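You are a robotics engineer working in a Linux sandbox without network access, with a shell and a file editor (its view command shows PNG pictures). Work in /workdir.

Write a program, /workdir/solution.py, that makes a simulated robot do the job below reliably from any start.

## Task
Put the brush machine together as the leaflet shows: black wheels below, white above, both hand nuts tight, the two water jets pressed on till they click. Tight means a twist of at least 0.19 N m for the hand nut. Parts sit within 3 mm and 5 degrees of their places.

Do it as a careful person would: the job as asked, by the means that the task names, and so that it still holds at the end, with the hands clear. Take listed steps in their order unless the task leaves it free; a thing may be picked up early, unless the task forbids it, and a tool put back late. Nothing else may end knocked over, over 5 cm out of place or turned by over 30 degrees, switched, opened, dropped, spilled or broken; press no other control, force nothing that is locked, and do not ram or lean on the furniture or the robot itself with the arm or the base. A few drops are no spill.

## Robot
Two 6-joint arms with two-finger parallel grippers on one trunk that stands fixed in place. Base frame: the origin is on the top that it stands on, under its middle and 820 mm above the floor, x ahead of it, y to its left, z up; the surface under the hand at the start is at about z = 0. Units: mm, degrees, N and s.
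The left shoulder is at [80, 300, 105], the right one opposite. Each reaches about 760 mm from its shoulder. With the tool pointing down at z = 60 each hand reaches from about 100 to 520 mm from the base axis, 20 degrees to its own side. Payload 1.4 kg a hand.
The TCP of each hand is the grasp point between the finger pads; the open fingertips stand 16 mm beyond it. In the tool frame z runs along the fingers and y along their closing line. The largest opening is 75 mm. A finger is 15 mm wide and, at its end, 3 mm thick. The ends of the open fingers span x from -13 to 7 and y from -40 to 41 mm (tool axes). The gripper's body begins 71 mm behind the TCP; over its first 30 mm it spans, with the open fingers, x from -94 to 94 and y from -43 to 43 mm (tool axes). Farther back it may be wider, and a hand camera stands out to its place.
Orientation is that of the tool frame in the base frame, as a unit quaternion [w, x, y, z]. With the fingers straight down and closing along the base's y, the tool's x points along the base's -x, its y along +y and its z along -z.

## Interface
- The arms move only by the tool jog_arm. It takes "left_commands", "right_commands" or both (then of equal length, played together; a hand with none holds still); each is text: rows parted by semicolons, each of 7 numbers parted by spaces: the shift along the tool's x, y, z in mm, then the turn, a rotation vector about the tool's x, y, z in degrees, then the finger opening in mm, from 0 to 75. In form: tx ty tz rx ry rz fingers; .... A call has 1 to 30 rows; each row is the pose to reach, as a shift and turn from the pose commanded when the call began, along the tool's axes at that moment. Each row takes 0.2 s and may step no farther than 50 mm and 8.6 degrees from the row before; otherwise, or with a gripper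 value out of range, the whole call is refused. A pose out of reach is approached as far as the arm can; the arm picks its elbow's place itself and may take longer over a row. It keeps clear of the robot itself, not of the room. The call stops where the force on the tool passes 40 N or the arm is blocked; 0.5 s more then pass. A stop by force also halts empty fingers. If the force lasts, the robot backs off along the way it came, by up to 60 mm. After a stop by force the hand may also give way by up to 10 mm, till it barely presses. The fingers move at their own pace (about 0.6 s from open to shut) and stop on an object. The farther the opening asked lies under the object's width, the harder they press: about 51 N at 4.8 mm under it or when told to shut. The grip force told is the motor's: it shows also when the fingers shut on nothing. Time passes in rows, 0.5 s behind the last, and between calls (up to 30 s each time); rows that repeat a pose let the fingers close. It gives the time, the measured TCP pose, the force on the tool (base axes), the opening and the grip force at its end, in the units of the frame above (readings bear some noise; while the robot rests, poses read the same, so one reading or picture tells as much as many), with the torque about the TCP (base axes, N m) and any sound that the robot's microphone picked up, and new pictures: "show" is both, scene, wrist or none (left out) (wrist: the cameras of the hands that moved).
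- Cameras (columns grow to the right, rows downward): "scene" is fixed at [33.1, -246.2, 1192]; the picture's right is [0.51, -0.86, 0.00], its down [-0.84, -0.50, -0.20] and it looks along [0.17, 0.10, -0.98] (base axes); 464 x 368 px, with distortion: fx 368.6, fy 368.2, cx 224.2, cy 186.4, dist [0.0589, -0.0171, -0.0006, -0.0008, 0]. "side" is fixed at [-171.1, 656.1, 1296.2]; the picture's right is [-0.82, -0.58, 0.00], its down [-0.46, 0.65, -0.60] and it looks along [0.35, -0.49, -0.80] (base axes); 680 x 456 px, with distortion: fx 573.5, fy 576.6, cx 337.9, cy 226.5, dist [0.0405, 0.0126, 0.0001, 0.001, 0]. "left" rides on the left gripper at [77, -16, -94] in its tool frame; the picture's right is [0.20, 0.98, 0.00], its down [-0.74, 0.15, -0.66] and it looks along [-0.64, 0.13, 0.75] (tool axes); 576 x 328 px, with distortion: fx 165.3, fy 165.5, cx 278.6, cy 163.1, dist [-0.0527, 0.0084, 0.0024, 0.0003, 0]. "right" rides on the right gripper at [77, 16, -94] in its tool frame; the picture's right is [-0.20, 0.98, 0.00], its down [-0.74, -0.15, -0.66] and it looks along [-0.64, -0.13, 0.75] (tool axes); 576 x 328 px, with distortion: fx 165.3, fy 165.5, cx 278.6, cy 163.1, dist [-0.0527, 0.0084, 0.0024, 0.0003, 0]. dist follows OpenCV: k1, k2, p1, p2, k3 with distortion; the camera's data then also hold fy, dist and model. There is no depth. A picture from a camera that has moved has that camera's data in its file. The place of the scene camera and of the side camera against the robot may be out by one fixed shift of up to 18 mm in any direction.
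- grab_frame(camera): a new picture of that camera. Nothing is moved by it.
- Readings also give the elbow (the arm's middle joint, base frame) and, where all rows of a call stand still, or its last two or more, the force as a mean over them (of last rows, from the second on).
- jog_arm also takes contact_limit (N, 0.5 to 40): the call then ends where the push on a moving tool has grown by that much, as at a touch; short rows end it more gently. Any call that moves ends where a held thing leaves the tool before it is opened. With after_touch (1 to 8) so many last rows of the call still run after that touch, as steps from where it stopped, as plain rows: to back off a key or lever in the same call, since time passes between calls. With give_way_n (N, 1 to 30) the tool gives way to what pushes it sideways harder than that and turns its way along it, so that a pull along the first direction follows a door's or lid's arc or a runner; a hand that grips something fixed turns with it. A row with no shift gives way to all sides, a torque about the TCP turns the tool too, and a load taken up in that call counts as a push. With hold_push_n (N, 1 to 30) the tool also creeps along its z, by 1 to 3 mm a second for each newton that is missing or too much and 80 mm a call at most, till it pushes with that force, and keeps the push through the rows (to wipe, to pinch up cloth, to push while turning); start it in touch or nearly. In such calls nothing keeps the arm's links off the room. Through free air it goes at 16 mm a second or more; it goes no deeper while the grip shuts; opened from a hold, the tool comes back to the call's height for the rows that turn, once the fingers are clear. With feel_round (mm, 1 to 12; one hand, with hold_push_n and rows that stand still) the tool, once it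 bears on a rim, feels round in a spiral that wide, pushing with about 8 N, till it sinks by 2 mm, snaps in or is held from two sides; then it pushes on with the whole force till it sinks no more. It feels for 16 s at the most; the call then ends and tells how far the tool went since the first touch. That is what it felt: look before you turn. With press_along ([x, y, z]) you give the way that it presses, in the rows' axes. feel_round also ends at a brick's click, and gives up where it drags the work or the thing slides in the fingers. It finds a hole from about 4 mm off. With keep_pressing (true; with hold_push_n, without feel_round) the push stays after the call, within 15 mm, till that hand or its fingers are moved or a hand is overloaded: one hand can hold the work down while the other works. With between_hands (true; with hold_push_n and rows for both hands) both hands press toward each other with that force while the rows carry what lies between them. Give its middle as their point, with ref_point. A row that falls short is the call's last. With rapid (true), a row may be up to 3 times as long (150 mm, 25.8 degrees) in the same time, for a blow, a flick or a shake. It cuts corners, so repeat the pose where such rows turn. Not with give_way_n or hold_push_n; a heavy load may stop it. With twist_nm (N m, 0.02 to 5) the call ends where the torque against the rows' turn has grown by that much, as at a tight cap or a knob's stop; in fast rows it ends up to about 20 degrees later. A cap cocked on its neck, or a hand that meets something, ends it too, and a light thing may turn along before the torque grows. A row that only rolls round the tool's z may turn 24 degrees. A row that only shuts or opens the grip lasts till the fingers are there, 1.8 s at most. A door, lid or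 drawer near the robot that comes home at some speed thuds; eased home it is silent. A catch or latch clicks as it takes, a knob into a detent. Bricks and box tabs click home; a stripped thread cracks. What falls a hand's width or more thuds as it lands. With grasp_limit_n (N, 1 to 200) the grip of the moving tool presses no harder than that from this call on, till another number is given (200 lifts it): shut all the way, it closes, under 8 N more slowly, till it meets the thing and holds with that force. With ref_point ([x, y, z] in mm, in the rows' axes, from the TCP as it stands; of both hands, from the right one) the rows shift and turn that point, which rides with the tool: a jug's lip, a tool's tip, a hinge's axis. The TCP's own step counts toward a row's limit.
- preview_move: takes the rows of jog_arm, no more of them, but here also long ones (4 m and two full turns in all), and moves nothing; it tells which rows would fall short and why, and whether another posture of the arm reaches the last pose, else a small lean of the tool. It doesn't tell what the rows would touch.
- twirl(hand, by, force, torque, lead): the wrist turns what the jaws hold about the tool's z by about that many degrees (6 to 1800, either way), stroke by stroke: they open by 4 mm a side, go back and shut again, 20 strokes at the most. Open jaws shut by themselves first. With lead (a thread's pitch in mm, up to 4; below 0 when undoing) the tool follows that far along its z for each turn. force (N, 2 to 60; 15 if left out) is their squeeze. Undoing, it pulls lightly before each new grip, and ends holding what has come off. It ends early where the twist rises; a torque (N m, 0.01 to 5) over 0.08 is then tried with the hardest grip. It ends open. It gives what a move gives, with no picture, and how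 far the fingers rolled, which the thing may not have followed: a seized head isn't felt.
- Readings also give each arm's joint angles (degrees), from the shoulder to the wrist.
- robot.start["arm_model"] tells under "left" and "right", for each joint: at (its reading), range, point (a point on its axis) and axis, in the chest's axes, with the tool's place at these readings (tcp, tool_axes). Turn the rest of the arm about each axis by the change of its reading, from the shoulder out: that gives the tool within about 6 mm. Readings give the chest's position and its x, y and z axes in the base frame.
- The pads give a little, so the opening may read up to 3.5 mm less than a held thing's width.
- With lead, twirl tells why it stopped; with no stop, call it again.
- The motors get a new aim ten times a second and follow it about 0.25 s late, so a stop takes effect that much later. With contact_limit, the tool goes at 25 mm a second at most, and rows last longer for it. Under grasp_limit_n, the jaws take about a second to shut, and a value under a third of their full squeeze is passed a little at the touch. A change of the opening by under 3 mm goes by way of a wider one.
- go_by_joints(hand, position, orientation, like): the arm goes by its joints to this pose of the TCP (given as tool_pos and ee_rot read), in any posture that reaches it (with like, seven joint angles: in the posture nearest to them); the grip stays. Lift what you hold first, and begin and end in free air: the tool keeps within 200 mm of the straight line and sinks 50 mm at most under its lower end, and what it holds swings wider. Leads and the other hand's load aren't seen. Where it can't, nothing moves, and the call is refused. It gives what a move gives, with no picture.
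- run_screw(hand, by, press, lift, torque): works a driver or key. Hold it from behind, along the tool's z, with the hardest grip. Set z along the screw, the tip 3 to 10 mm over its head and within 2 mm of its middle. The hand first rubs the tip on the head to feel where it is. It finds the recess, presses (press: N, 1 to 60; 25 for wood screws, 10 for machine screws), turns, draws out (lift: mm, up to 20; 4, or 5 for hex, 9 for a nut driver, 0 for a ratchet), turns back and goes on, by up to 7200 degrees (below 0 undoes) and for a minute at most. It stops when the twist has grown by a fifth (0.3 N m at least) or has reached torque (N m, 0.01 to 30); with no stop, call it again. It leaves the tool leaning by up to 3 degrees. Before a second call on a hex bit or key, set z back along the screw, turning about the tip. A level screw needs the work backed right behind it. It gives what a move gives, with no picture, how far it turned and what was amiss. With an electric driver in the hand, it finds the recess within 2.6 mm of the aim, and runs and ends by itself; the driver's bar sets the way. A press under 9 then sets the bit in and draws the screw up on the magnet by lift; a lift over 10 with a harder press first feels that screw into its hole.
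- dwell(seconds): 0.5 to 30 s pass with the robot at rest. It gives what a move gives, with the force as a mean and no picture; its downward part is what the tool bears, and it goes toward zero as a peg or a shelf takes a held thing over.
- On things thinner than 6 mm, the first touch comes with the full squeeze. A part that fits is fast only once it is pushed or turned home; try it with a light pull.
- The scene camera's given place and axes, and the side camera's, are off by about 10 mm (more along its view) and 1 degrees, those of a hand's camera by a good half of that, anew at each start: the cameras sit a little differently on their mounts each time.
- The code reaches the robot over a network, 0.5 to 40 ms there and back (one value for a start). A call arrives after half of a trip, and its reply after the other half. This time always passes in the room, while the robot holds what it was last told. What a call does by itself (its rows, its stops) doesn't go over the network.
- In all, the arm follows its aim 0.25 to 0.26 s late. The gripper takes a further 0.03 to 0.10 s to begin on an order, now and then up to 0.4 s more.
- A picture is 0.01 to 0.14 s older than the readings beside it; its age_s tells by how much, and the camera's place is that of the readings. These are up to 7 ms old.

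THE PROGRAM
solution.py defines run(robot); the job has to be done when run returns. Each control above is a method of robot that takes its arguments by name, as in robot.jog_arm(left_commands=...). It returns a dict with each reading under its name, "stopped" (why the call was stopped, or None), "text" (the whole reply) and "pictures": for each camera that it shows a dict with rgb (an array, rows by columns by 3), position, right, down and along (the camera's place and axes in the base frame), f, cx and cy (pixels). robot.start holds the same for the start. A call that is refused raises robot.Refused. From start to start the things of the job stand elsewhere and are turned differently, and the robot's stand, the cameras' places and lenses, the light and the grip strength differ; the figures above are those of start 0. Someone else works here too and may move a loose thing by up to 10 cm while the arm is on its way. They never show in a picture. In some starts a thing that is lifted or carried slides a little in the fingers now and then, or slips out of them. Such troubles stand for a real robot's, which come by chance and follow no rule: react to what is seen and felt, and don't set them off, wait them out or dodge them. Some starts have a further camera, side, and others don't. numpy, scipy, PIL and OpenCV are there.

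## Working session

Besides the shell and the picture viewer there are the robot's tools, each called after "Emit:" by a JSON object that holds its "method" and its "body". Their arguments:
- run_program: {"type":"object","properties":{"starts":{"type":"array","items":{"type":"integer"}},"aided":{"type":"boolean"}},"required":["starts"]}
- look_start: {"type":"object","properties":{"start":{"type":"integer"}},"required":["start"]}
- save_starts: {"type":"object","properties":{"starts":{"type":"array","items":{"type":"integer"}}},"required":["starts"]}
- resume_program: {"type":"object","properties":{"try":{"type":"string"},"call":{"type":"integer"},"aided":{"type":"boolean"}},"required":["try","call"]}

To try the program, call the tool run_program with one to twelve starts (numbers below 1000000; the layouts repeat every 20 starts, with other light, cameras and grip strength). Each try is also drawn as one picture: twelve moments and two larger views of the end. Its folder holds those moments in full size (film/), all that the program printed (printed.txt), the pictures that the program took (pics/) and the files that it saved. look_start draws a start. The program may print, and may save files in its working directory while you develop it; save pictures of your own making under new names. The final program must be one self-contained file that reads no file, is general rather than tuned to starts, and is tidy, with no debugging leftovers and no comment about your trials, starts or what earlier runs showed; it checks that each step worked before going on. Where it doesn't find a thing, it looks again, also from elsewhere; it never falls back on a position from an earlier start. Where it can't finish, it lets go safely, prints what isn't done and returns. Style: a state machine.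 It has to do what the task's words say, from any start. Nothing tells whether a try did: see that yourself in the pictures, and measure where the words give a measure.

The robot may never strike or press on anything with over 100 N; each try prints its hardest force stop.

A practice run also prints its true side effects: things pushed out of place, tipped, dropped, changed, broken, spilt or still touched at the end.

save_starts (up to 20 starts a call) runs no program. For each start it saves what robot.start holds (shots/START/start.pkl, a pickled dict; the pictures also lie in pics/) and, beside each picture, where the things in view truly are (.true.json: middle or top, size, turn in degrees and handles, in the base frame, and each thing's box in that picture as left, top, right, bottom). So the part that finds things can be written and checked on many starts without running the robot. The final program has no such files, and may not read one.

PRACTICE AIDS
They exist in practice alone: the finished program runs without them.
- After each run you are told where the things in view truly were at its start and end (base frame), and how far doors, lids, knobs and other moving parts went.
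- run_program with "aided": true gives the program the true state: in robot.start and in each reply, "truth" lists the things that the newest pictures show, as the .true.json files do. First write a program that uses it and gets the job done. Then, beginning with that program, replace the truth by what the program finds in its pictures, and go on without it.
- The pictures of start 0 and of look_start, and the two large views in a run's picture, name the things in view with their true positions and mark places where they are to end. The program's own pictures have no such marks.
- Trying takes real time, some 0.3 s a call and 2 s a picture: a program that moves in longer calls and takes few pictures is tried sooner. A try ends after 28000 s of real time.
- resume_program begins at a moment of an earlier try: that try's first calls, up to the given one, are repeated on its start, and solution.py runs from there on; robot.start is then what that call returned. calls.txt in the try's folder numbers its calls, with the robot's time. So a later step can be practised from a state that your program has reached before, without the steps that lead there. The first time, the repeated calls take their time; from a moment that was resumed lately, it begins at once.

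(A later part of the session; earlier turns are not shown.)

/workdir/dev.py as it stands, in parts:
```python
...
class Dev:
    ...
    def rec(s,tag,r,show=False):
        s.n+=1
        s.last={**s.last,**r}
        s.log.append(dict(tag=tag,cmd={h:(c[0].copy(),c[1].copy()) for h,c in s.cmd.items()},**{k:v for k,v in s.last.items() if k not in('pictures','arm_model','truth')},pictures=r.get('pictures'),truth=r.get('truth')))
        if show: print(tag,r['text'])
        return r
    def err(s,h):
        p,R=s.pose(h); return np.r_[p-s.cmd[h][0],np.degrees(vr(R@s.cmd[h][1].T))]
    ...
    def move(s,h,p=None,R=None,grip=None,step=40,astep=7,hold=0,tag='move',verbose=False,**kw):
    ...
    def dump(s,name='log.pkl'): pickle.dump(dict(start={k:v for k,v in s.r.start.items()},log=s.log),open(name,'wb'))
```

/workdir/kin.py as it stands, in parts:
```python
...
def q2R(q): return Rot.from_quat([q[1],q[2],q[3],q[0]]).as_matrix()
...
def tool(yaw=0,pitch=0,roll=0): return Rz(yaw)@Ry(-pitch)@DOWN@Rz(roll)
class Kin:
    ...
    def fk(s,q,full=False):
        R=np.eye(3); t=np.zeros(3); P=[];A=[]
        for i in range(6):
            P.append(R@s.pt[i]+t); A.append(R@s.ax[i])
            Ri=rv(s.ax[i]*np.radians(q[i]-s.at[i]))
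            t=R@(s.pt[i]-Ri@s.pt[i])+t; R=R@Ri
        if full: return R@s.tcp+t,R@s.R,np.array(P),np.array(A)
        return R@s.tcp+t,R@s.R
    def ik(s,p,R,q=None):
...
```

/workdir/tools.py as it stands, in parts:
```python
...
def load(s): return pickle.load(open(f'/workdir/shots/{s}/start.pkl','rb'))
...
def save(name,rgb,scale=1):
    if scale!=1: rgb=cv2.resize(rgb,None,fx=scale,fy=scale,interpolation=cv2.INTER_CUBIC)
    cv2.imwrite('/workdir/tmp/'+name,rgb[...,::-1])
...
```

```bash
cd /workdir; ls runs/002_start0 runs/002_start0/pics | head -30; head -c 9000 runs/002_start0/printed.txt
```

```text
runs/002_start0:
calls.txt
film
film.png
log.pkl
pics
printed.txt
solution.py

runs/002_start0/pics:
000_left.json
000_left.png
000_right.json
000_right.png
000_scene.json
000_scene.png
000_side.json
000_side.png
002_right.json
002_right.png
003_right.json
003_right.png
004_right.json
004_right.png
005_right.json
005_right.png
006_right.json
006_right.png
008_right.json
008_right.png
move clock: 0.8
left_tool_pos: [398.1, 294.2, 116.2]
left_ee_rot: [-0.001, -0.002, 1.0, -0.005]
left_ft_force: [-0.3, -0.2, -0.3]
left_wrist_torque: [-0.03, 0.02, -0.01]
left_grip_width: 75.2
left_finger_force: 0.1
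left_joint angles: [0.6, 24.8, 0.0, 76.3, 79.0, 89.4, 0.8]
left_elbow: [191.1, 298.5, 343.4]
right_tool_pos: [177.6, -538.1, 164.7]
right_ee_rot: [0.006, 0.004, 1.0, -0.011]
right_ft_force: [-1.6, 0.5, -1.1]
right_wrist_torque: [-0.06, -0.05, -0.02]
right_grip_width: 74.9
right_finger_force: 0.1
right_joint angles: [-55.8, 2.7, 0.0, 92.8, 83.1, 90.2, -55.3]
right_elbow: [78.4, -326.7, 370.2]
right joints allow a turn about the tool's z of: [190.0, -60.0]
chest position: [-0.1, 0.0, 105.1]
chest axes: [[1.0, 0.0, 0.0], [0.0, 1.0, 0.0], [0.0, 0.0, 1.0]]
1 move right t 0.8 at [ 177.6 -538.1  164.7] err [ 4.8 -5.6 -2.5 -1.8 -1.3  0.1] F [-1.6  0.5 -1.1] T [-0.06, -0.05, -0.02] w 74.9 0.1 stop None
taken
nuts_hi [-43.8  15.8  90.   74.2  90.  -13.8] 13.777889408789434
3 nuts_hi right t 2.5 at [ 264.4 -513.8  112. ] err [-5.6  2.2  2.   0.4  0.7  1. ] F [-4.9  3.7 -3. ] T [0.06, 0.04, 0.04] w 74.9 0.0 stop None
nut_lo [-38.9  11.1 106.9  62.   90.   -8.9] 25.973029426223327
4 nut_lo right t 3.7 at [ 264.2 -478.2   62.6] err [-2.8 -2.2  0.6  1.   1.1  0.3] F [ 4.1 -3.7  0.3] T [0.05, 0.08, 0.1] w 74.9 0.1 stop None
disc_lo [-28.7  19.8  95.7  64.5  90.   -8.7] 23.493601209606965
5 disc_lo right t 4.8 at [ 331.2 -455.    63.7] err [ 0.2  1.   1.7 -0.2 -0.4  0.7] F [-6.   2.5 -1.6] T [-0.03, -0.06, 0.09] w 74.9 0.0 stop None
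disc_hi [-27.3   3.  104.2  57.9  88.1  -7.1] 30.104275650597152
6 disc_hi right t 6.1 at [ 329.1 -444.1  109.5] err [-1.9 -4.1 -0.5 -0.4  1.4 -0.1] F [ 2.8 -2.6  1.7] T [-0.05, 0.13, 0.04] w 74.9 0.0 stop None
white_lo [-22.   23.9  83.9  57.5  86.9 -11.6] 30.496778741699778
7 white_lo right t 7.5 at [ 421.6 -451.2   85.4] err [-7.4 -2.2  0.4 -0.2  0.2 -1.5] F [-6.   2.7 -1.1] T [0.0, 0.07, -0.07] w 74.9 0.1 stop None
sole_lo [-13.2  18.3  89.3  57.7  86.6 -12.7] 30.273410083807676
8 sole_lo right t 8.6 at [ 428.8 -388.2   90.9] err [ 4.8 -3.2 -4.1 -0.4  0.2 -0.7] F [ 6.1 -1.3  1.3] T [-0.08, -0.06, -0.05] w 74.9 0.1 stop None
guard_hi [-27.8  11.6  83.4  57.9  76.5 -24.5] 30.11105618099775
9 guard_hi right t 9.9 at [ 417.8 -468.7  157.8] err [ -2.2  -2.7 -12.2   0.2   1.9  -1.4] F [-0.7  0.7 -3.3] T [-0.07, 0.01, -0.08] w 74.9 0.0 stop None
guard_hi2 [-23.3  27.   62.7  62.3  78.6 -20.5] 25.683747950766026
10 guard_hi2 right t 11.1 at [ 489.2 -466.5  170.7] err [-0.8 -0.5  0.7  0.  -0.9  0.7] F [-6.7  2.9 -4.4] T [-0.01, -0.07, 0.07] w 74.9 0.0 stop None
up [-19.6   2.7  74.1  69.8  78.9 -16.3] 18.196202297577386
11 up right t 12.6 at [ 405.1 -403.   260.8] err [ 5.1 -3.   0.8 -0.4 -1.2  0.6] F [ 3.5 -1.6  3.2] T [-0.01, -0.1, 0.06] w 74.9 0.1 stop None
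shaftR25 [13.4  1.4 73.3 80.9 95.6 12.1] 7.065639833888923
12 shaftR25 right t 14.4 at [ 358.8 -233.7  255. ] err [-1.2  2.3  0.   0.8 -0.5  1.2] F [-4.4 -1.4 -5.6] T [0.05, -0.1, 0.08] w 74.9 0.1 stop None
shaftR45 [ 16.7 -18.   99.4  54.8 101.7  12. ] 33.17838322774033
13 shaftR45 right t 15.7 at [ 357.7 -236.1  247. ] err [-2.3 -0.1 -3.   0.3  1.9  0.4] F [3.7 0.2 4.3] T [-0.01, 0.17, 0.08] w 74.9 0.0 stop None
base25 [31.5 -5.5 81.  81.  98.9 19.6] 6.989495230950325
14 base25 right t 17.2 at [ 301.7 -168.5  247.4] err [ 1.7 -2.5 -2.6 -0.5 -1.2  0.2] F [-1.5 -3.3 -6. ] T [-0.02, -0.14, 0.05] w 74.9 0.2 stop None
shaftL30 [34.8  8.4 67.2 74.4 92.4  4.2] 13.552782243249098
15 shaftL30 right t 18.6 at [ 355.6 -102.9  250.4] err [-4.4 -6.9 -4.6 -0.7  0.8 -1.6] F [-4.9 -3.3 -5.9] T [-0.09, 0.04, -0.07] w 74.9 0.1 stop None
shaftL45 [35.5 -6.9 90.  52.  93.9  3.9] 35.98170319399728
16 shaftL45 right t 19.9 at [358.7 -97.4 249.2] err [-1.3 -1.4 -5.8 -0.3  1.9 -0.3] F [4.4 1.7 3.3] T [0.01, 0.12, -0.01] w 74.9 0.0 stop None
up2 [ 24.8  14.6  65.5  55.9 100.4  10.6] 32.10517298206237
17 up2 right t 21.4 at [ 477.9 -127.2  263.1] err [-2.1  2.8  3.1  0.3 -0.6  1.3] F [-6.5 -1.8 -6.2] T [0.02, -0.09, 0.11] w 74.9 0.1 stop None
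leaf_r_hi [ 15.7  30.7  56.6  53.7 100.   12.2] 34.29517030812499
18 leaf_r_hi right t 22.8 at [ 551.5 -180.3  187.4] err [-8.5 -0.3 -2.6 -0.5  1.2  0.8] F [-8.4 -3.6 -4.5] T [-0.02, 0.09, 0.06] w 74.9 0.2 stop None
leaf_r_lo [14.9 39.3 53.6 62.8 96.3 13.6] 25.174147819895026
19 leaf_r_lo right t 24.1 at [ 541.  -178.8  123.1] err [ 1.   1.2  3.1 -0.7 -0.9  0.5] F [-8.5 -1.6 -3.6] T [-0.05, -0.1, 0.03] w 74.9 0.0 stop None
leaf_m_lo [27.  46.8 39.6 64.6 98.4 14.8] 23.355617354879882
20 leaf_m_lo right t 25.5 at [540.1 -65.4 139.8] err [ 0.1  4.6  9.8  1.  -0.9  1.1] F [-6.8 -4.  -2.6] T [0.07, -0.06, 0.09] w 74.9 0.0 stop None
leaf_m_hi [ 26.4  54.6  12.2  74.2 100.4  12.7] -99
up2 [ 24.8  14.6  65.5  55.9 100.4  10.6] 32.10193061998565
21 up2 right t 27.0 at [ 479.6 -125.   256.4] err [-0.4  5.  -3.6  0.4  1.2  0.4] F [3.3 3.6 4.2] T [0.08, 0.11, 0.01] w 74.9 0.2 stop None
up3 [32.8 -8.4 81.  82.9 95.4 11.7] 5.078470856621578
22 up3 right t 28.9 at [ 288.1 -167.6  261.5] err [ 8.1 -1.6  1.5 -0.1 -1.5 -0.3] F [ 2.6 -0.2  3.2] T [-0.01, -0.12, 0.02] w 74.9 0.0 stop None
nip [ 23.2  -5.  102.8  72.5  92.3  13. ] 15.53491021055342
nip clock: 30.5
left_tool_pos: [398.2, 294.1, 116.2]
left_ee_rot: [-0.001, -0.002, 1.0, -0.005]
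left_ft_force: [-0.6, -0.5, -0.3]
left_wrist_torque: [0.01, -0.03, -0.01]
left_grip_width: 75.2
left_finger_force: 0.0
left_joint angles: [0.6, 24.8, 0.0, 76.3, 79.0, 89.4, 0.8]
left_elbow: [191.1, 298.5, 343.4]
right_tool_pos: [277.8, -203.8, 157.4]
right_ee_rot: [0.086, -0.099, 0.991, -0.003]
right_ft_force: [-0.8, 0.7, 1.5]
right_wrist_torque: [-0.23, -0.26, 0.05]
right_grip_width: 74.8
right_finger_force: 0.0
right_joint angles: [23.9, -6.2, 0.0, 102.1, 74.7, 93.4, 12.3]
right_elbow: [52.6, -299.5, 369.1]
right joints allow a turn about the tool's z of: [110.0, -140.0]
chest position: [-0.1, 0.0, 105.1]
chest axes: [[1.0, 0.0, 0.0], [0.0, 1.0, 0.0], [0.0, 0.0, 1.0]]
stops so far: 1, the hardest at 40 N
stopped in row 4 (right hand): the force on the tool passed its limit at 40 N (the readings are from after the stop); the commanded pose is now the measured one
23 nip right t 30.5 at [ 277.8 -203.8  157.4] err [-7.2 -3.8  7.4 -1.3 -0.   1.3] F [-0.8  0.7  1.5] T [-0.23, -0.26, 0.05] w 74.8 0.0 stop stopped in row 4 (right hand): the force on the tool passed its limit at 40 N (the readings are from after the stop); the commanded pose is now the measured one
away [ -9.  -20.3 110.1  75.4  87.7  -8.7] 12.61179582355642
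24 away right t 32.0 at [ 251.  -334.4  181.6] err [ 1.  -4.4 11.6 -2.  -0.9  0.1] F [1.4 1.5 1.9] T [-0.05, -0.07, -0.06] w 75.0 0.0 stop None
l_up [ 1.  10.4 86.8 67.8 90.3  1. ] 20.222042861471905
25 l_up left t 33.4 at [397.7 294.  147.7] err [-0.3  0.  -2.3 -0.6  1.2 -0.1] F [5.3 0.8 2.2] T [-0.06, 0.12, -0.02] w 75.2 0.2 stop None
pan_hi [-6.  27.2 73.4 64.4 88.5 -5.8] 23.57663902251798
26 pan_hi left t 34.7 at [464.5 339.8 110.8] err [-5.5 -3.2  0.8  0.2  0.7  0.6] F [-7.1 -0.7 -2. ] T [0.0, 0.03, 0.07] w 75.2 0.0 stop None
pan_lo [ 1.4 26.8 82.  56.2 90.4  1.4] 31.80193342206077
27 pan_lo left t 35.9 at [469.3 289.4  80.6] err [-0.7 -0.6  5.6 -0.6  0.1 -1. ] F [1.2 1.1 2. ] T [-0.04, 0.04, -0.06] w 75.2 0.0 stop None
black_lo [  2.5   8.4 103.8  57.8  90.4   2.5] 30.193831310185182
28 black_lo left t 37.2 at [372.4 289.9  83.4] err [ 6.4  3.9 -1.6 -0.5 -0.1 -0.4] F [4.6 1.  2.4] T [-0.06, -0.02, -0.03] w 75.2 0.2 stop None
spacer_lo [ -7.5   0.7 117.7  61.6  90.   -7.5] 26.41564545985335
29 spacer_lo left t 38.5 at [288.8 334.4  64.3] err [ 7.8 -0.6 -0.7 -0.2 -0.3  0.3] F [3.7 0.  1.6] T [0.01, -0.07, 0.06] w 75.2 0.0 stop None
jet_lo [ 12.1   1.5 115.8  62.8  90.   12.1] 25.228896637353444
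30 jet_lo left t 39.9 at [280.2 246.2  65.4] err [-1.8  3.2 -4.6 -0.2  0.6 -0.9] F [-2.6  0.8 -2.8] T [-0.03, -0.06, -0.05] w 75.2 0.0 stop None
jet_25 [ 16.6 -22.6 131.4  47.2  96.9  15.1] 40.8449989739267
31 jet_25 left t 41.4 at [280.4 243.4  91. ] err [-1.6  0.4  1.  -0.2  1.1 -0.6] F [4.2 0.9 2.3] T [0.0, 0.07, -0.09] w 75.2 0.1 stop None
l_mid [28.9  6.9 93.9 49.5 94.5  7.8] 38.49349941860624
32 l_mid left t 43.1 at [399.3 120.5 151.7] err [-0.7  0.5  1.7 -0.6 -0.9  1.2] F [-4.9  3.1 -2.7] T [-0.06, -0.12, 0.1] w 75.2 0.0 stop None
leaf_l_lo [ 28.6  40.5  52.5  53.5 100.5  15.4] 34.549610355940615
33 leaf_l_lo left t 44.7 at [537.5  58.  133.1] err [-2.5 -2.   3.1 -0.7 -0.8 -0.9] F [-6.8  4.6 -4.5] T [-0.04, -0.07, -0.04] w 75.2 0.1 stop None
leaf_l_hi [ 27.9  43.   36.4  57.  102.6  12.9] 30.995053932645405
34 leaf_l_hi left t 45.8 at [569.1  53.7 213.3] err [-0.9 -6.3 13.3 -1.9 -1.4 -0.4] F [-9.9  4.7 -5.1] T [-0.12, -0.04, -0.01] w 75.2 0.0 stop None
l_back [32.7  2.1 94.3 39.3 81.3 -8.8] 48.66063072186318
35 l_back left t 47.7 at [401.4  63.4 197.6] err [ 1.4  3.4 -2.4  0.7  1.   1.5] F [ 4.2 -1.7  2.9] T [0.09, 0.08, 0.05] w 75.2 0.1 stop None
base_from_left [ 41.5  10.5  87.   39.   77.  -13.3] 48.9555
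```

```bash
cd /workdir; cat >> tools.py <<'EOF'
def runlog(n):
    d=sorted(glob.glob(f'/workdir/runs/{n}*'))[0]
    return pickle.load(open(d+'/log.pkl','rb'))
def pics(L):
    return [(i,e['tag'],c,p) for i,e in enumerate(L['log']) if e.get('pictures') for c,p in e['pictures'].items()]
def sheet(name,items,cols=2,scale=1,crop=None,flip=True):
    ims=[]
    for t,im in items:
        if crop: im=im[crop[1]:crop[3],crop[0]:crop[2]]
        if flip: im=im[::-1,::-1]
        im=cv2.resize(np.ascontiguousarray(im),None,fx=scale,fy=scale,interpolation=cv2.INTER_CUBIC)
        cv2.putText(im,str(t),(3,14),0,.5,(255,0,255),1); ims.append(im)
    h=max(i.shape[0] for i in ims); w=max(i.shape[1] for i in ims)
    ims=[np.pad(i,((0,h-i.shape[0]),(0,w-i.shape[1]),(0,0))) for i in ims]
    while len(ims)%cols: ims.append(ims[0]*0)
    save(name,np.vstack([np.hstack(ims[i:i+cols]) for i in range(0,len(ims),cols)]))
EOF
python3 -c "
from tools import *
L=runlog('002'); P=pics(L); print([(i,t) for i,t,c,p in P])
G={t:p['rgb'] for i,t,c,p in P}
sheet('a.png',[(t,G[t]) for t in ['leaf_r_hi','leaf_r_lo','leaf_m_lo','leaf_l_lo','leaf_l_hi','up2']],2,1.4)
sheet('b.png',[(t,G[t]) for t in ['shaftR25','shaftR45','base25','shaftL30','nip','base_from_left']],2,1.4)
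"
```

```text
[(1, 'snap'), (2, 'nuts_hi'), (3, 'nut_lo'), (4, 'disc_lo'), (5, 'disc_hi'), (6, 'white_lo'), (7, 'sole_lo'), (8, 'guard_hi'), (9, 'guard_hi2'), (10, 'up'), (11, 'shaftR25'), (12, 'shaftR45'), (13, 'base25'), (14, 'shaftL30'), (15, 'shaftL45'), (16, 'up2'), (17, 'leaf_r_hi'), (18, 'leaf_r_lo'), (19, 'leaf_m_lo'), (20, 'up2'), (21, 'up3'), (22, 'nip'), (23, 'away'), (24, 'l_up'), (25, 'pan_hi'), (26, 'pan_lo'), (27, 'black_lo'), (28, 'spacer_lo'), (29, 'jet_lo'), (30, 'jet_25'), (31, 'l_mid'), (32, 'leaf_l_lo'), (33, 'leaf_l_hi'), (34, 'l_back'), (35, 'base_from_left')]
```

View /workdir/tmp/a.png

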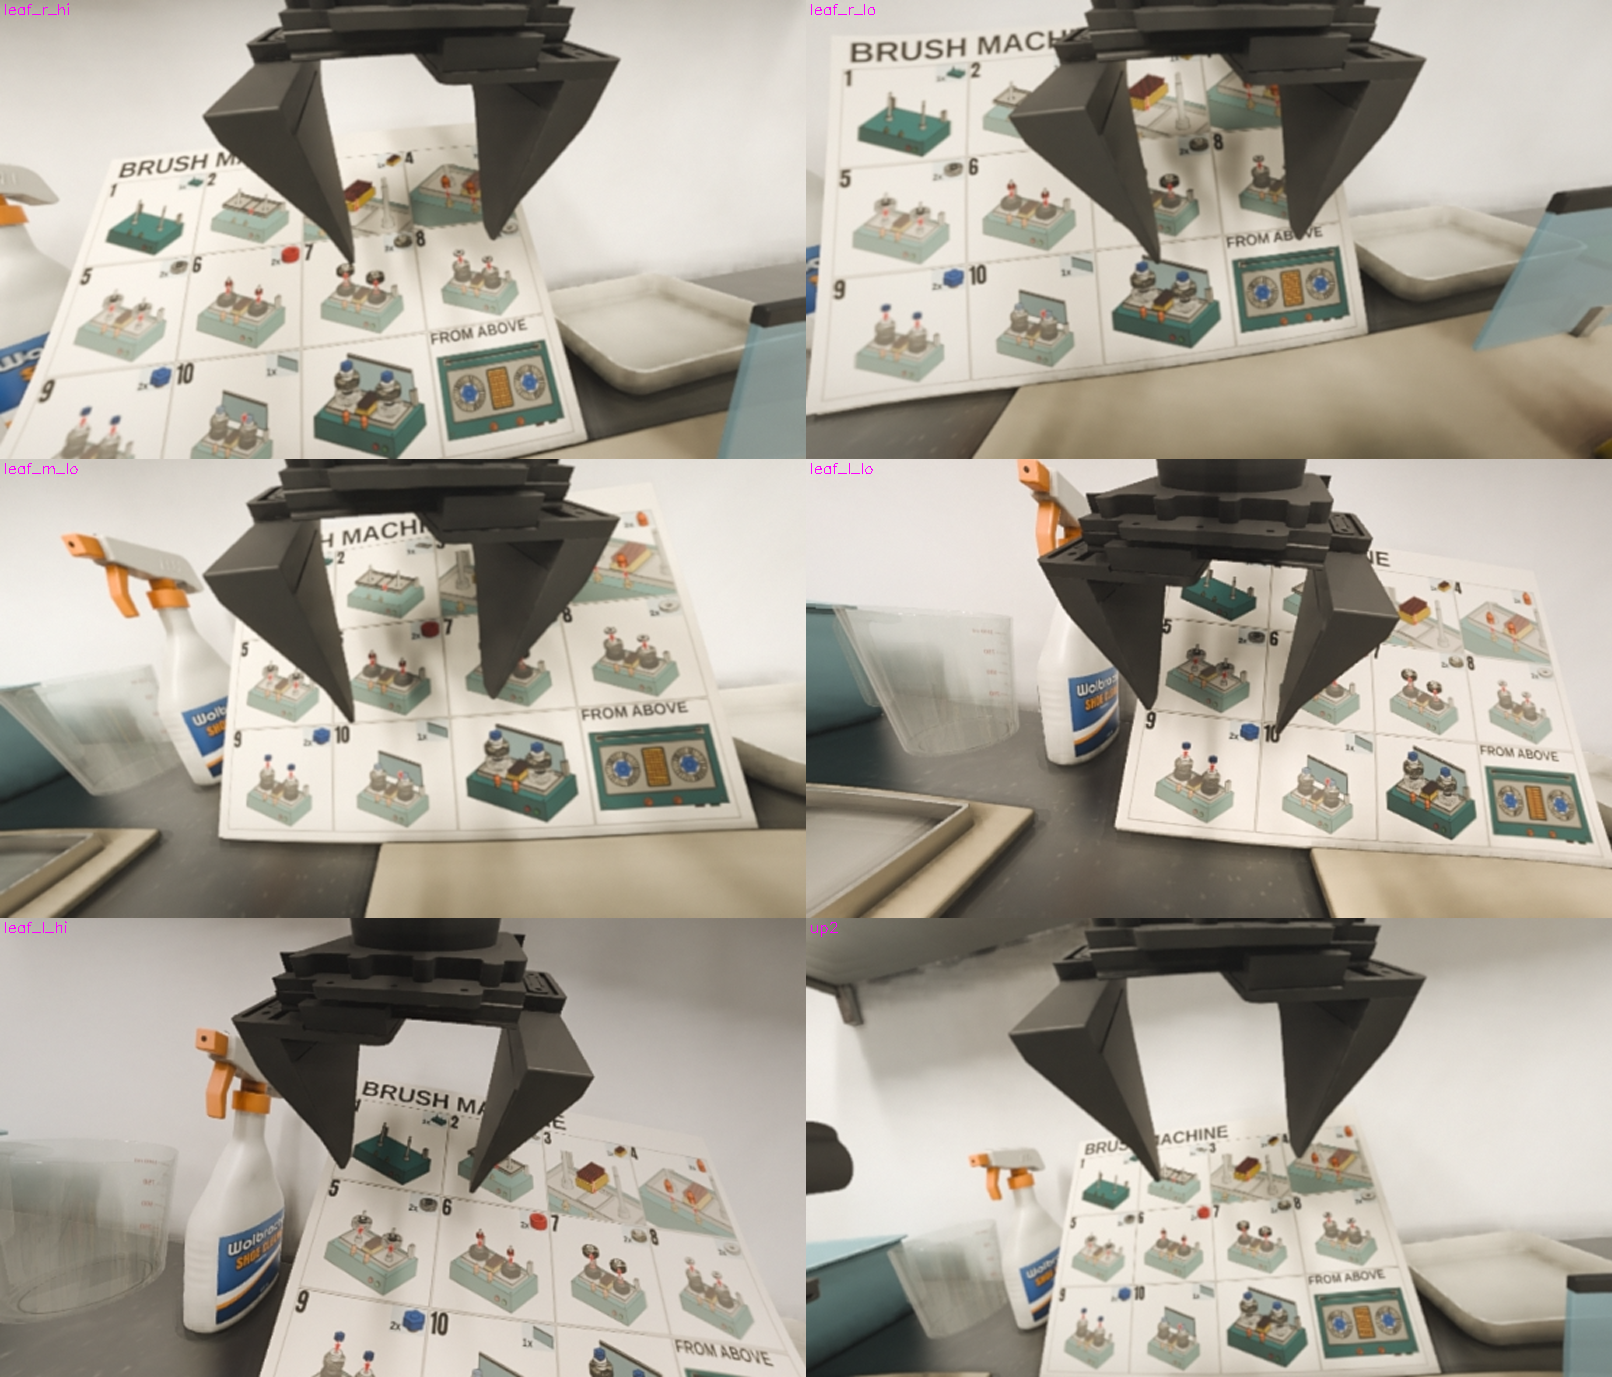

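View /workdir/tmp/b.png

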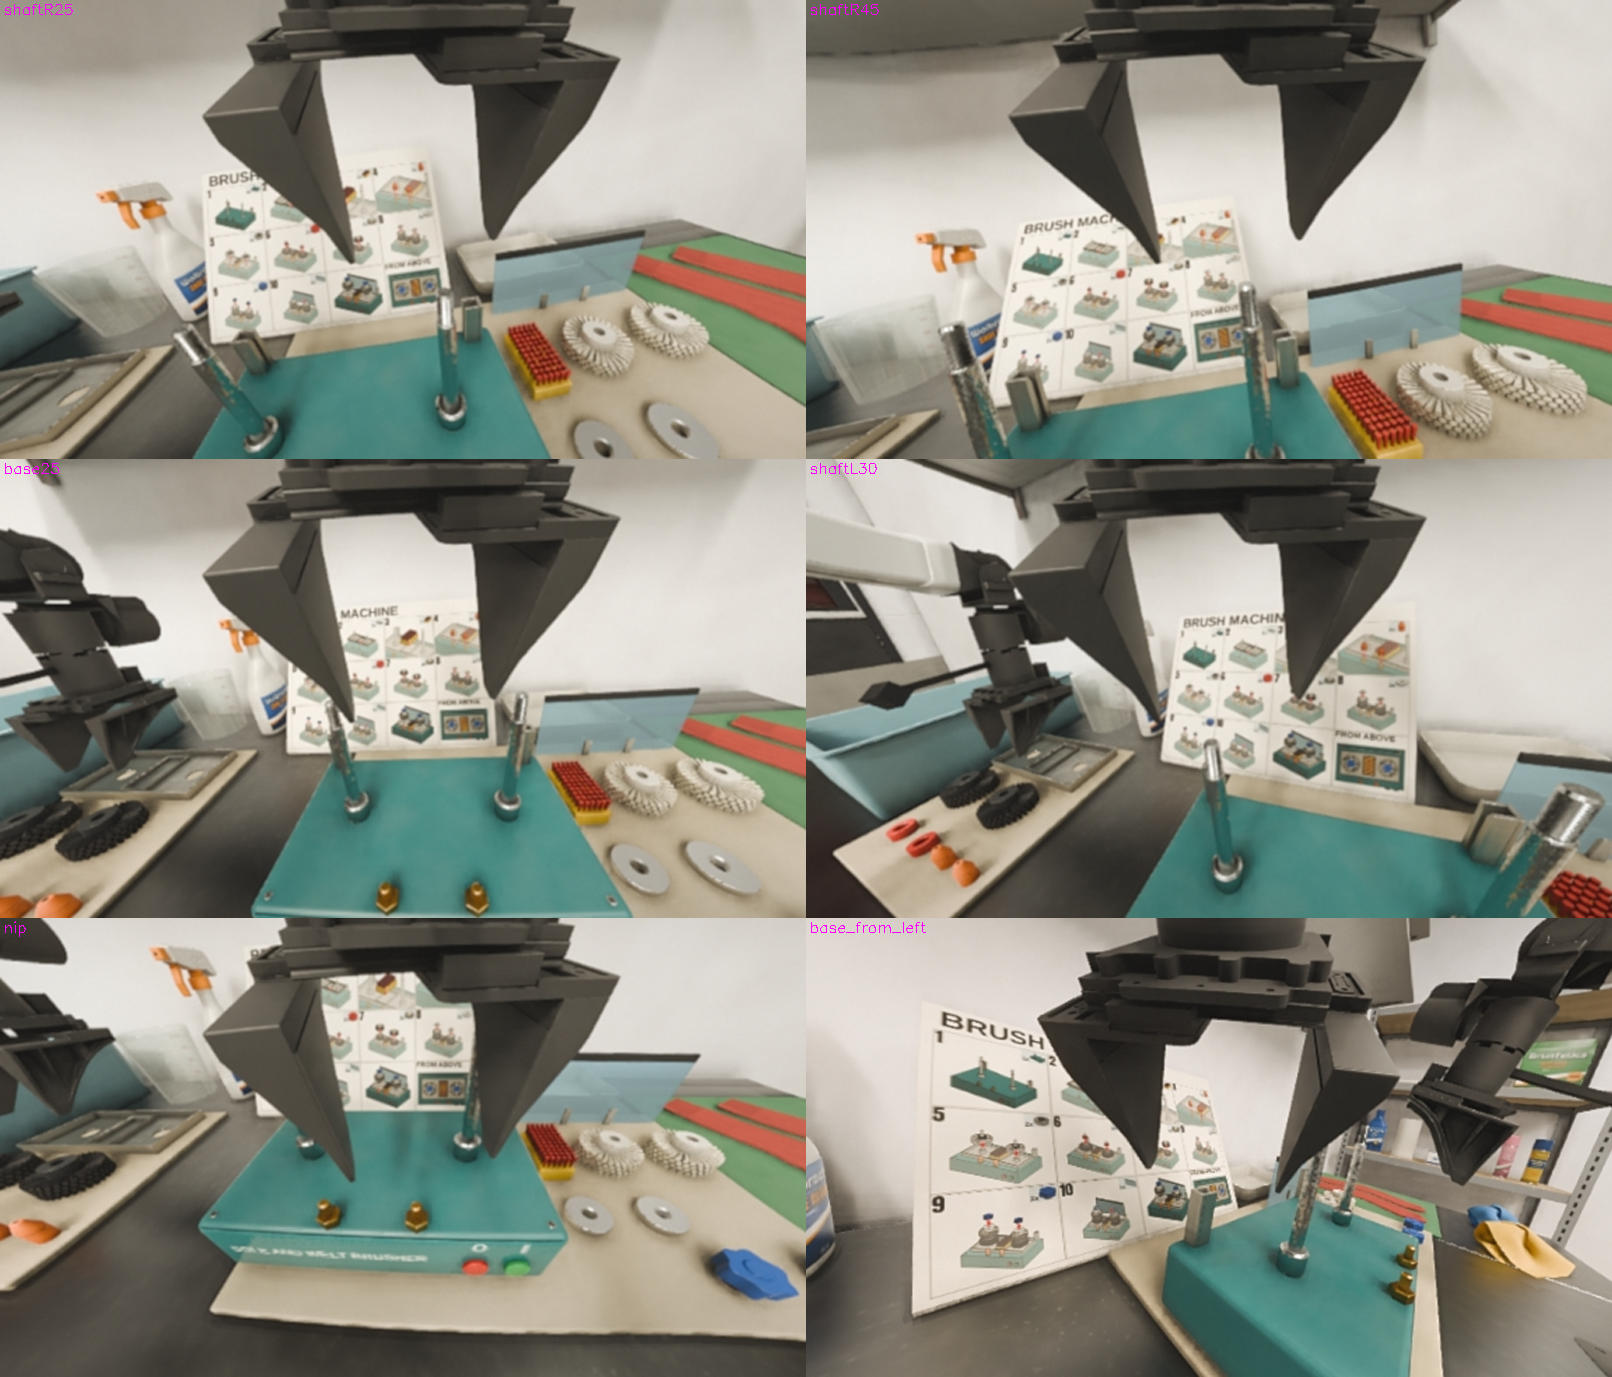

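```bash
cd /workdir; python3 -c "
from tools import *
L=runlog('002'); P=pics(L)
G={t:p['rgb'] for i,t,c,p in P}
sheet('a.png',[(t,G[t]) for t in ['nut_lo','disc_lo','white_lo','sole_lo','guard_hi','guard_hi2']],3,2,crop=(150,0,430,240))
sheet('b.png',[(t,G[t]) for t in ['pan_hi','pan_lo','black_lo','spacer_lo','jet_lo','jet_25']],3,2,crop=(150,0,430,240))
"
```

```text
(no output)
```

View /workdir/tmp/a.png

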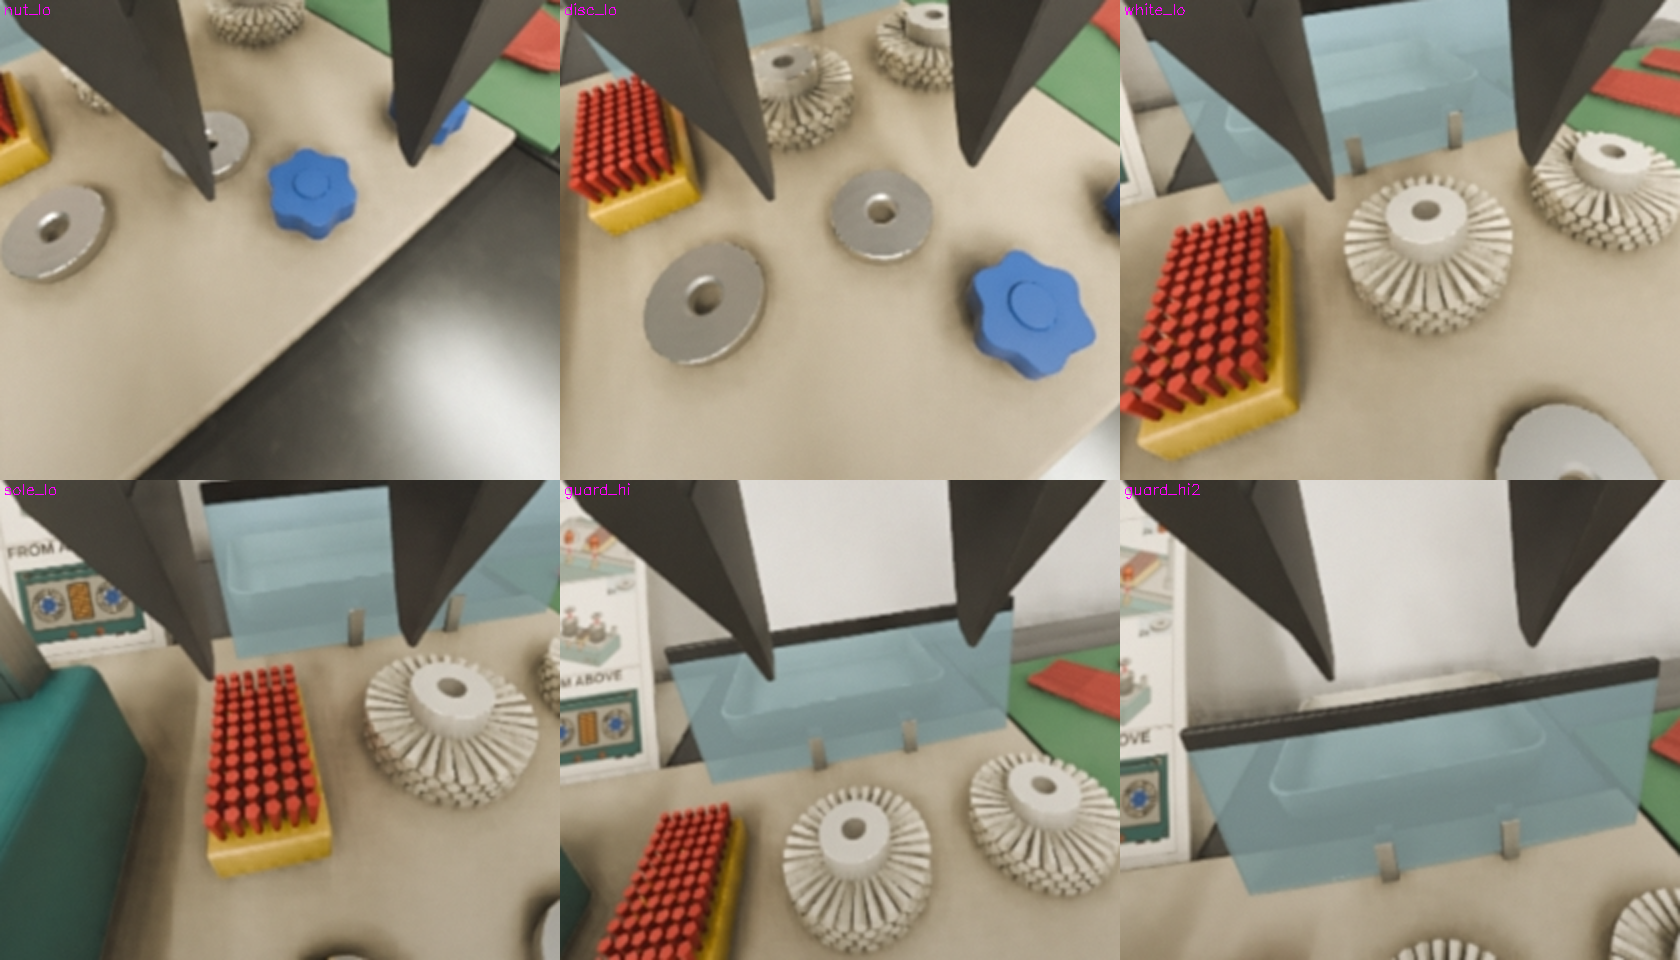

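View /workdir/tmp/b.png

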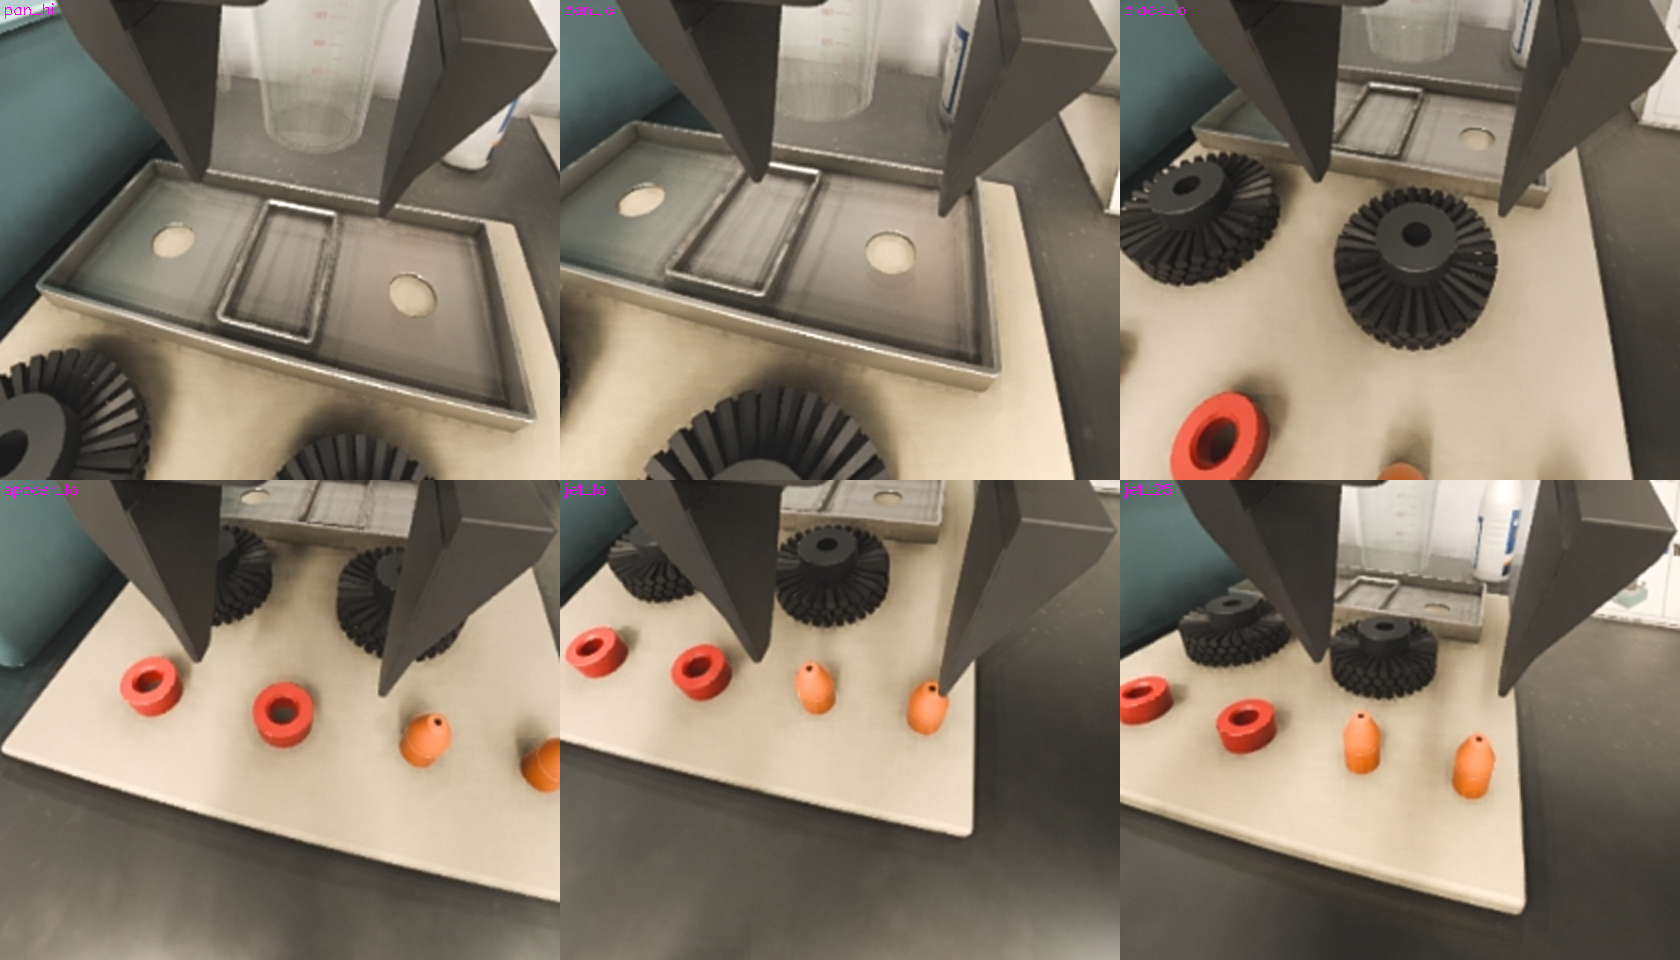

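```bash
cd /workdir; python3 -c "
from tools import *; from kin import *
np.set_printoptions(precision=2,suppress=True,linewidth=200)
L=runlog('002'); K={h:Kin(L['start'],h) for h in ('left','right')}
prev={h:K[h].at for h in K}
for i,e in enumerate(L['log']):
    h='right' if i<24 else 'left'
    q=np.array(e[h+'_joint angles'])[[0,1,3,4,5,6]]
    p,R=K[h].fk(q); qc,_=K[h].ik(*e['cmd'][h],q)
    qm,_=K[h].ik(np.array(e[h+'_tool_pos']),q2R(e[h+'_ee_rot']),q)
    print('%-10s'%e['tag'][:10],'fkerr',p-e[h+'_tool_pos'],'dq',(q-prev[h]).round(0),'q-qc',qm-qc); prev[h]=q
"
cat > exp2.py <<'EOF'
def run(robot):
    D=Dev(robot)
    try:
        h='right'
        D.move(h,D.cmd[h][0]+[0,0,30])
        D.move(h,[250,-400,240],tool(0,30))
        p=np.array([350,-236,260.]); R=tool(10,30)
        D.move(h,p,R,hold=1)
        for s in (1,3,10):
            D.rec('dwell',robot.dwell(seconds=s)); print(D.err(h))
        K=D.K[h]; q0,_=K.ik(p,R,D.q(h))
        for j in range(6):
            for a in [.3,.6,.9,1.2,1.5,1.8,2.1,2.4,2.1,1.8,1.5,1.2,.9,.6,.3,0,-.3,-.6,-.9,0]:
                q=q0.copy(); q[j]+=a*(1 if j<3 else 1.5)
                D.move(h,*K.fk(q),tag='j%d'%j)
        for j in range(3):
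            for a in [2,4,6,8,10,12,14,12,10,8,6,4,2,0,-2,-4,0]:
                D.move(h,p+np.eye(3)[j]*a,R,tag='c%d'%j)
    finally: D.dump()
EOF
cat kin.py dev.py exp2.py > solution.py
```

```text
move       fkerr [-0.35 -0.03 -0.35] dq [ 0.  0. -9.  6. -0.  0.] q-qc [ 0.18 -0.51  0.9  -2.62 -0.    0.06]
snap       fkerr [-0.35 -0.03 -0.35] dq [0. 0. 0. 0. 0. 0.] q-qc [ 0.18 -0.51  0.9  -2.62 -0.    0.06]
nuts_hi    fkerr [-0.1   0.13  0.13] dq [12. 12. -2. -8. -0. 40.] q-qc [-0.16 -0.54  0.38  0.96  0.2  -1.2 ]
nut_lo     fkerr [-0.23  0.13 -0.13] dq [  4.  -3.  15. -12.  -0.   5.] q-qc [-0.61  1.21 -1.33  1.65 -0.05 -0.96]
disc_lo    fkerr [-0.23 -0.13  0.2 ] dq [ 11.   7. -10.   1.   0.   1.] q-qc [ 0.22 -0.59  0.33 -0.2  -0.04 -0.44]
disc_hi    fkerr [-0.66  0.06 -0.01] dq [  1. -15.   7.  -5.  -1.   2.] q-qc [-0.29  1.06 -1.08  1.13  0.89 -0.47]
white_lo   fkerr [-0.05 -0.44  0.12] dq [  5.  19. -18.  -2.  -2.  -3.] q-qc [-0.58 -1.25  1.67 -0.32  0.5   0.81]
sole_lo    fkerr [-0.25 -0.18  0.03] dq [ 9. -3.  3.  0. -0. -1.] q-qc [-0.13  1.36 -0.89 -0.4   0.54  0.5 ]
guard_hi   fkerr [-0.    0.02 -0.16] dq [-15.  -7.  -4.   0. -10. -12.] q-qc [-0.1   1.03  1.02 -0.47  1.15  0.86]
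guard_hi2  fkerr [0.24 0.17 0.37] dq [  4.  13. -20.   4.   0.   2.] q-qc [-0.33 -0.91  1.43 -1.13 -0.83 -0.76]
up         fkerr [ 0.15  0.1  -0.05] dq [  4. -23.  10.   7.   1.   4.] q-qc [-0.33  0.11  0.22 -1.47 -0.52 -0.77]
shaftR25   fkerr [-0.23 -0.03  0.18] dq [33. -2.  0. 12. 16. 28.] q-qc [-0.01 -0.92  1.12 -0.99 -1.1  -0.86]
shaftR45   fkerr [-0.2  -0.02 -0.14] dq [  3. -18.  24. -23.   6.   1.] q-qc [-0.58  0.89 -0.92  1.76 -1.29 -0.12]
base25     fkerr [-0.04  0.09  0.17] dq [ 15.  11. -16.  23.  -1.   7.] q-qc [-0.01 -1.02  1.83 -1.63  0.87 -0.63]
shaftL30   fkerr [-0.03  0.    0.05] dq [  3.  14. -14.  -5.  -7. -14.] q-qc [-0.26 -1.13  2.11  0.12  0.82  1.08]
shaftL45   fkerr [ 0.14 -0.11  0.61] dq [  1. -13.  20. -21.   0.  -1.] q-qc [-0.48  0.8  -0.32  1.3  -0.78  0.48]
up2        fkerr [-0.17 -0.43  0.07] dq [-10.  20. -23.   2.   6.   5.] q-qc [ 0.21 -0.82  0.73 -0.75 -0.8  -0.76]
leaf_r_hi  fkerr [-0.39 -0.24 -0.2 ] dq [-9. 16. -8. -1.  0.  2.] q-qc [ 0.2  -1.14  1.79  0.56 -0.22 -0.57]
leaf_r_lo  fkerr [ 0.06 -0.41 -0.42] dq [-1. 10. -5.  8. -3.  2.] q-qc [ 0.41 -0.39  0.14 -0.47  0.77 -0.51]
leaf_m_lo  fkerr [-0.12 -0.5   0.26] dq [ 12.   7. -15.   2.   1.   1.] q-qc [ 0.2  -0.32 -1.34  0.31 -0.87 -0.51]
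up2        fkerr [-0.12 -0.11  0.62] dq [ -2. -31.  26.  -8.   2.  -3.] q-qc [ 0.28  1.11 -1.16  1.03 -0.73  0.53]
up3        fkerr [-0.03 -0.13 -0.14] dq [  7. -24.  17.  24.  -4.  -0.] q-qc [-0.72  0.15 -0.12 -1.36  0.63 -0.8 ]
nip        fkerr [ 0.05 -0.18  0.31] dq [-8.  2. 21. -7. -3.  2.] q-qc [ 0.76 -1.1  -0.7   2.27  1.13 -0.73]
away       fkerr [-0.1  -0.15  0.12] dq [-32. -14.   6.   2.  -4. -21.] q-qc [ 0.38 -0.05 -2.57  1.47  1.83 -0.2 ]
l_up       fkerr [0.09 0.03 0.38] dq [  0. -13.  10. -10.   0.   0.] q-qc [-0.3   1.05 -0.81  0.97 -0.66 -0.21]
pan_hi     fkerr [0.05 0.03 0.14] dq [ -6.  15. -12.  -4.  -1.  -6.] q-qc [ 0.46 -0.66  0.75  0.63  0.49  0.97]
pan_lo     fkerr [0.1  0.19 0.01] dq [ 7.  0.  7. -8.  0.  5.] q-qc [-0.15 -0.2  -0.98  1.24 -0.84 -0.97]
black_lo   fkerr [ 0.08 -0.41 -0.18] dq [  0. -17.  22.   0.   0.   1.] q-qc [-1.    1.29 -1.13 -0.27 -0.77 -1.27]
spacer_lo  fkerr [-0.14  0.14  0.02] dq [-9. -7. 14.  4.  0. -8.] q-qc [ 0.12  1.4  -1.34 -0.38 -0.27  0.46]
jet_lo     fkerr [ 0.07 -0.17  0.45] dq [19. -1.  0.  1. -0. 18.] q-qc [-0.64  0.25  0.93 -0.66 -0.33 -1.56]
jet_25     fkerr [ 0.12 -0.11  0.46] dq [  5. -24.  14. -14.   6.   4.] q-qc [-0.5   0.51 -0.77  1.16 -0.92 -0.84]
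l_mid      fkerr [ 0.3   0.28 -0.23] dq [ 13.  28. -36.   0.  -1.  -5.] q-qc [ 0.1  -1.1   1.19 -1.09  0.58  1.16]
leaf_l_lo  fkerr [-0.02  0.1  -0.07] dq [ -0.  33. -40.   3.   5.   6.] q-qc [ 0.15 -1.74  2.61 -1.95 -0.65 -0.49]
leaf_l_hi  fkerr [-0.11 -0.36 -0.19] dq [ -0.   4. -20.   5.   2.  -1.] q-qc [ 0.33 -0.67 -1.   -0.34 -0.77  0.66]
l_back     fkerr [-0.36 -0.47  0.26] dq [  4. -40.  58. -16. -20. -21.] q-qc [-0.24  0.66 -0.75  1.15  0.89  0.92]
base_from_ fkerr [ 0.01 -0.31  0.69] dq [ 9.  7. -5. -1. -5. -5.] q-qc [-0.39 -0.95  1.16  0.7   0.44  0.55]
```

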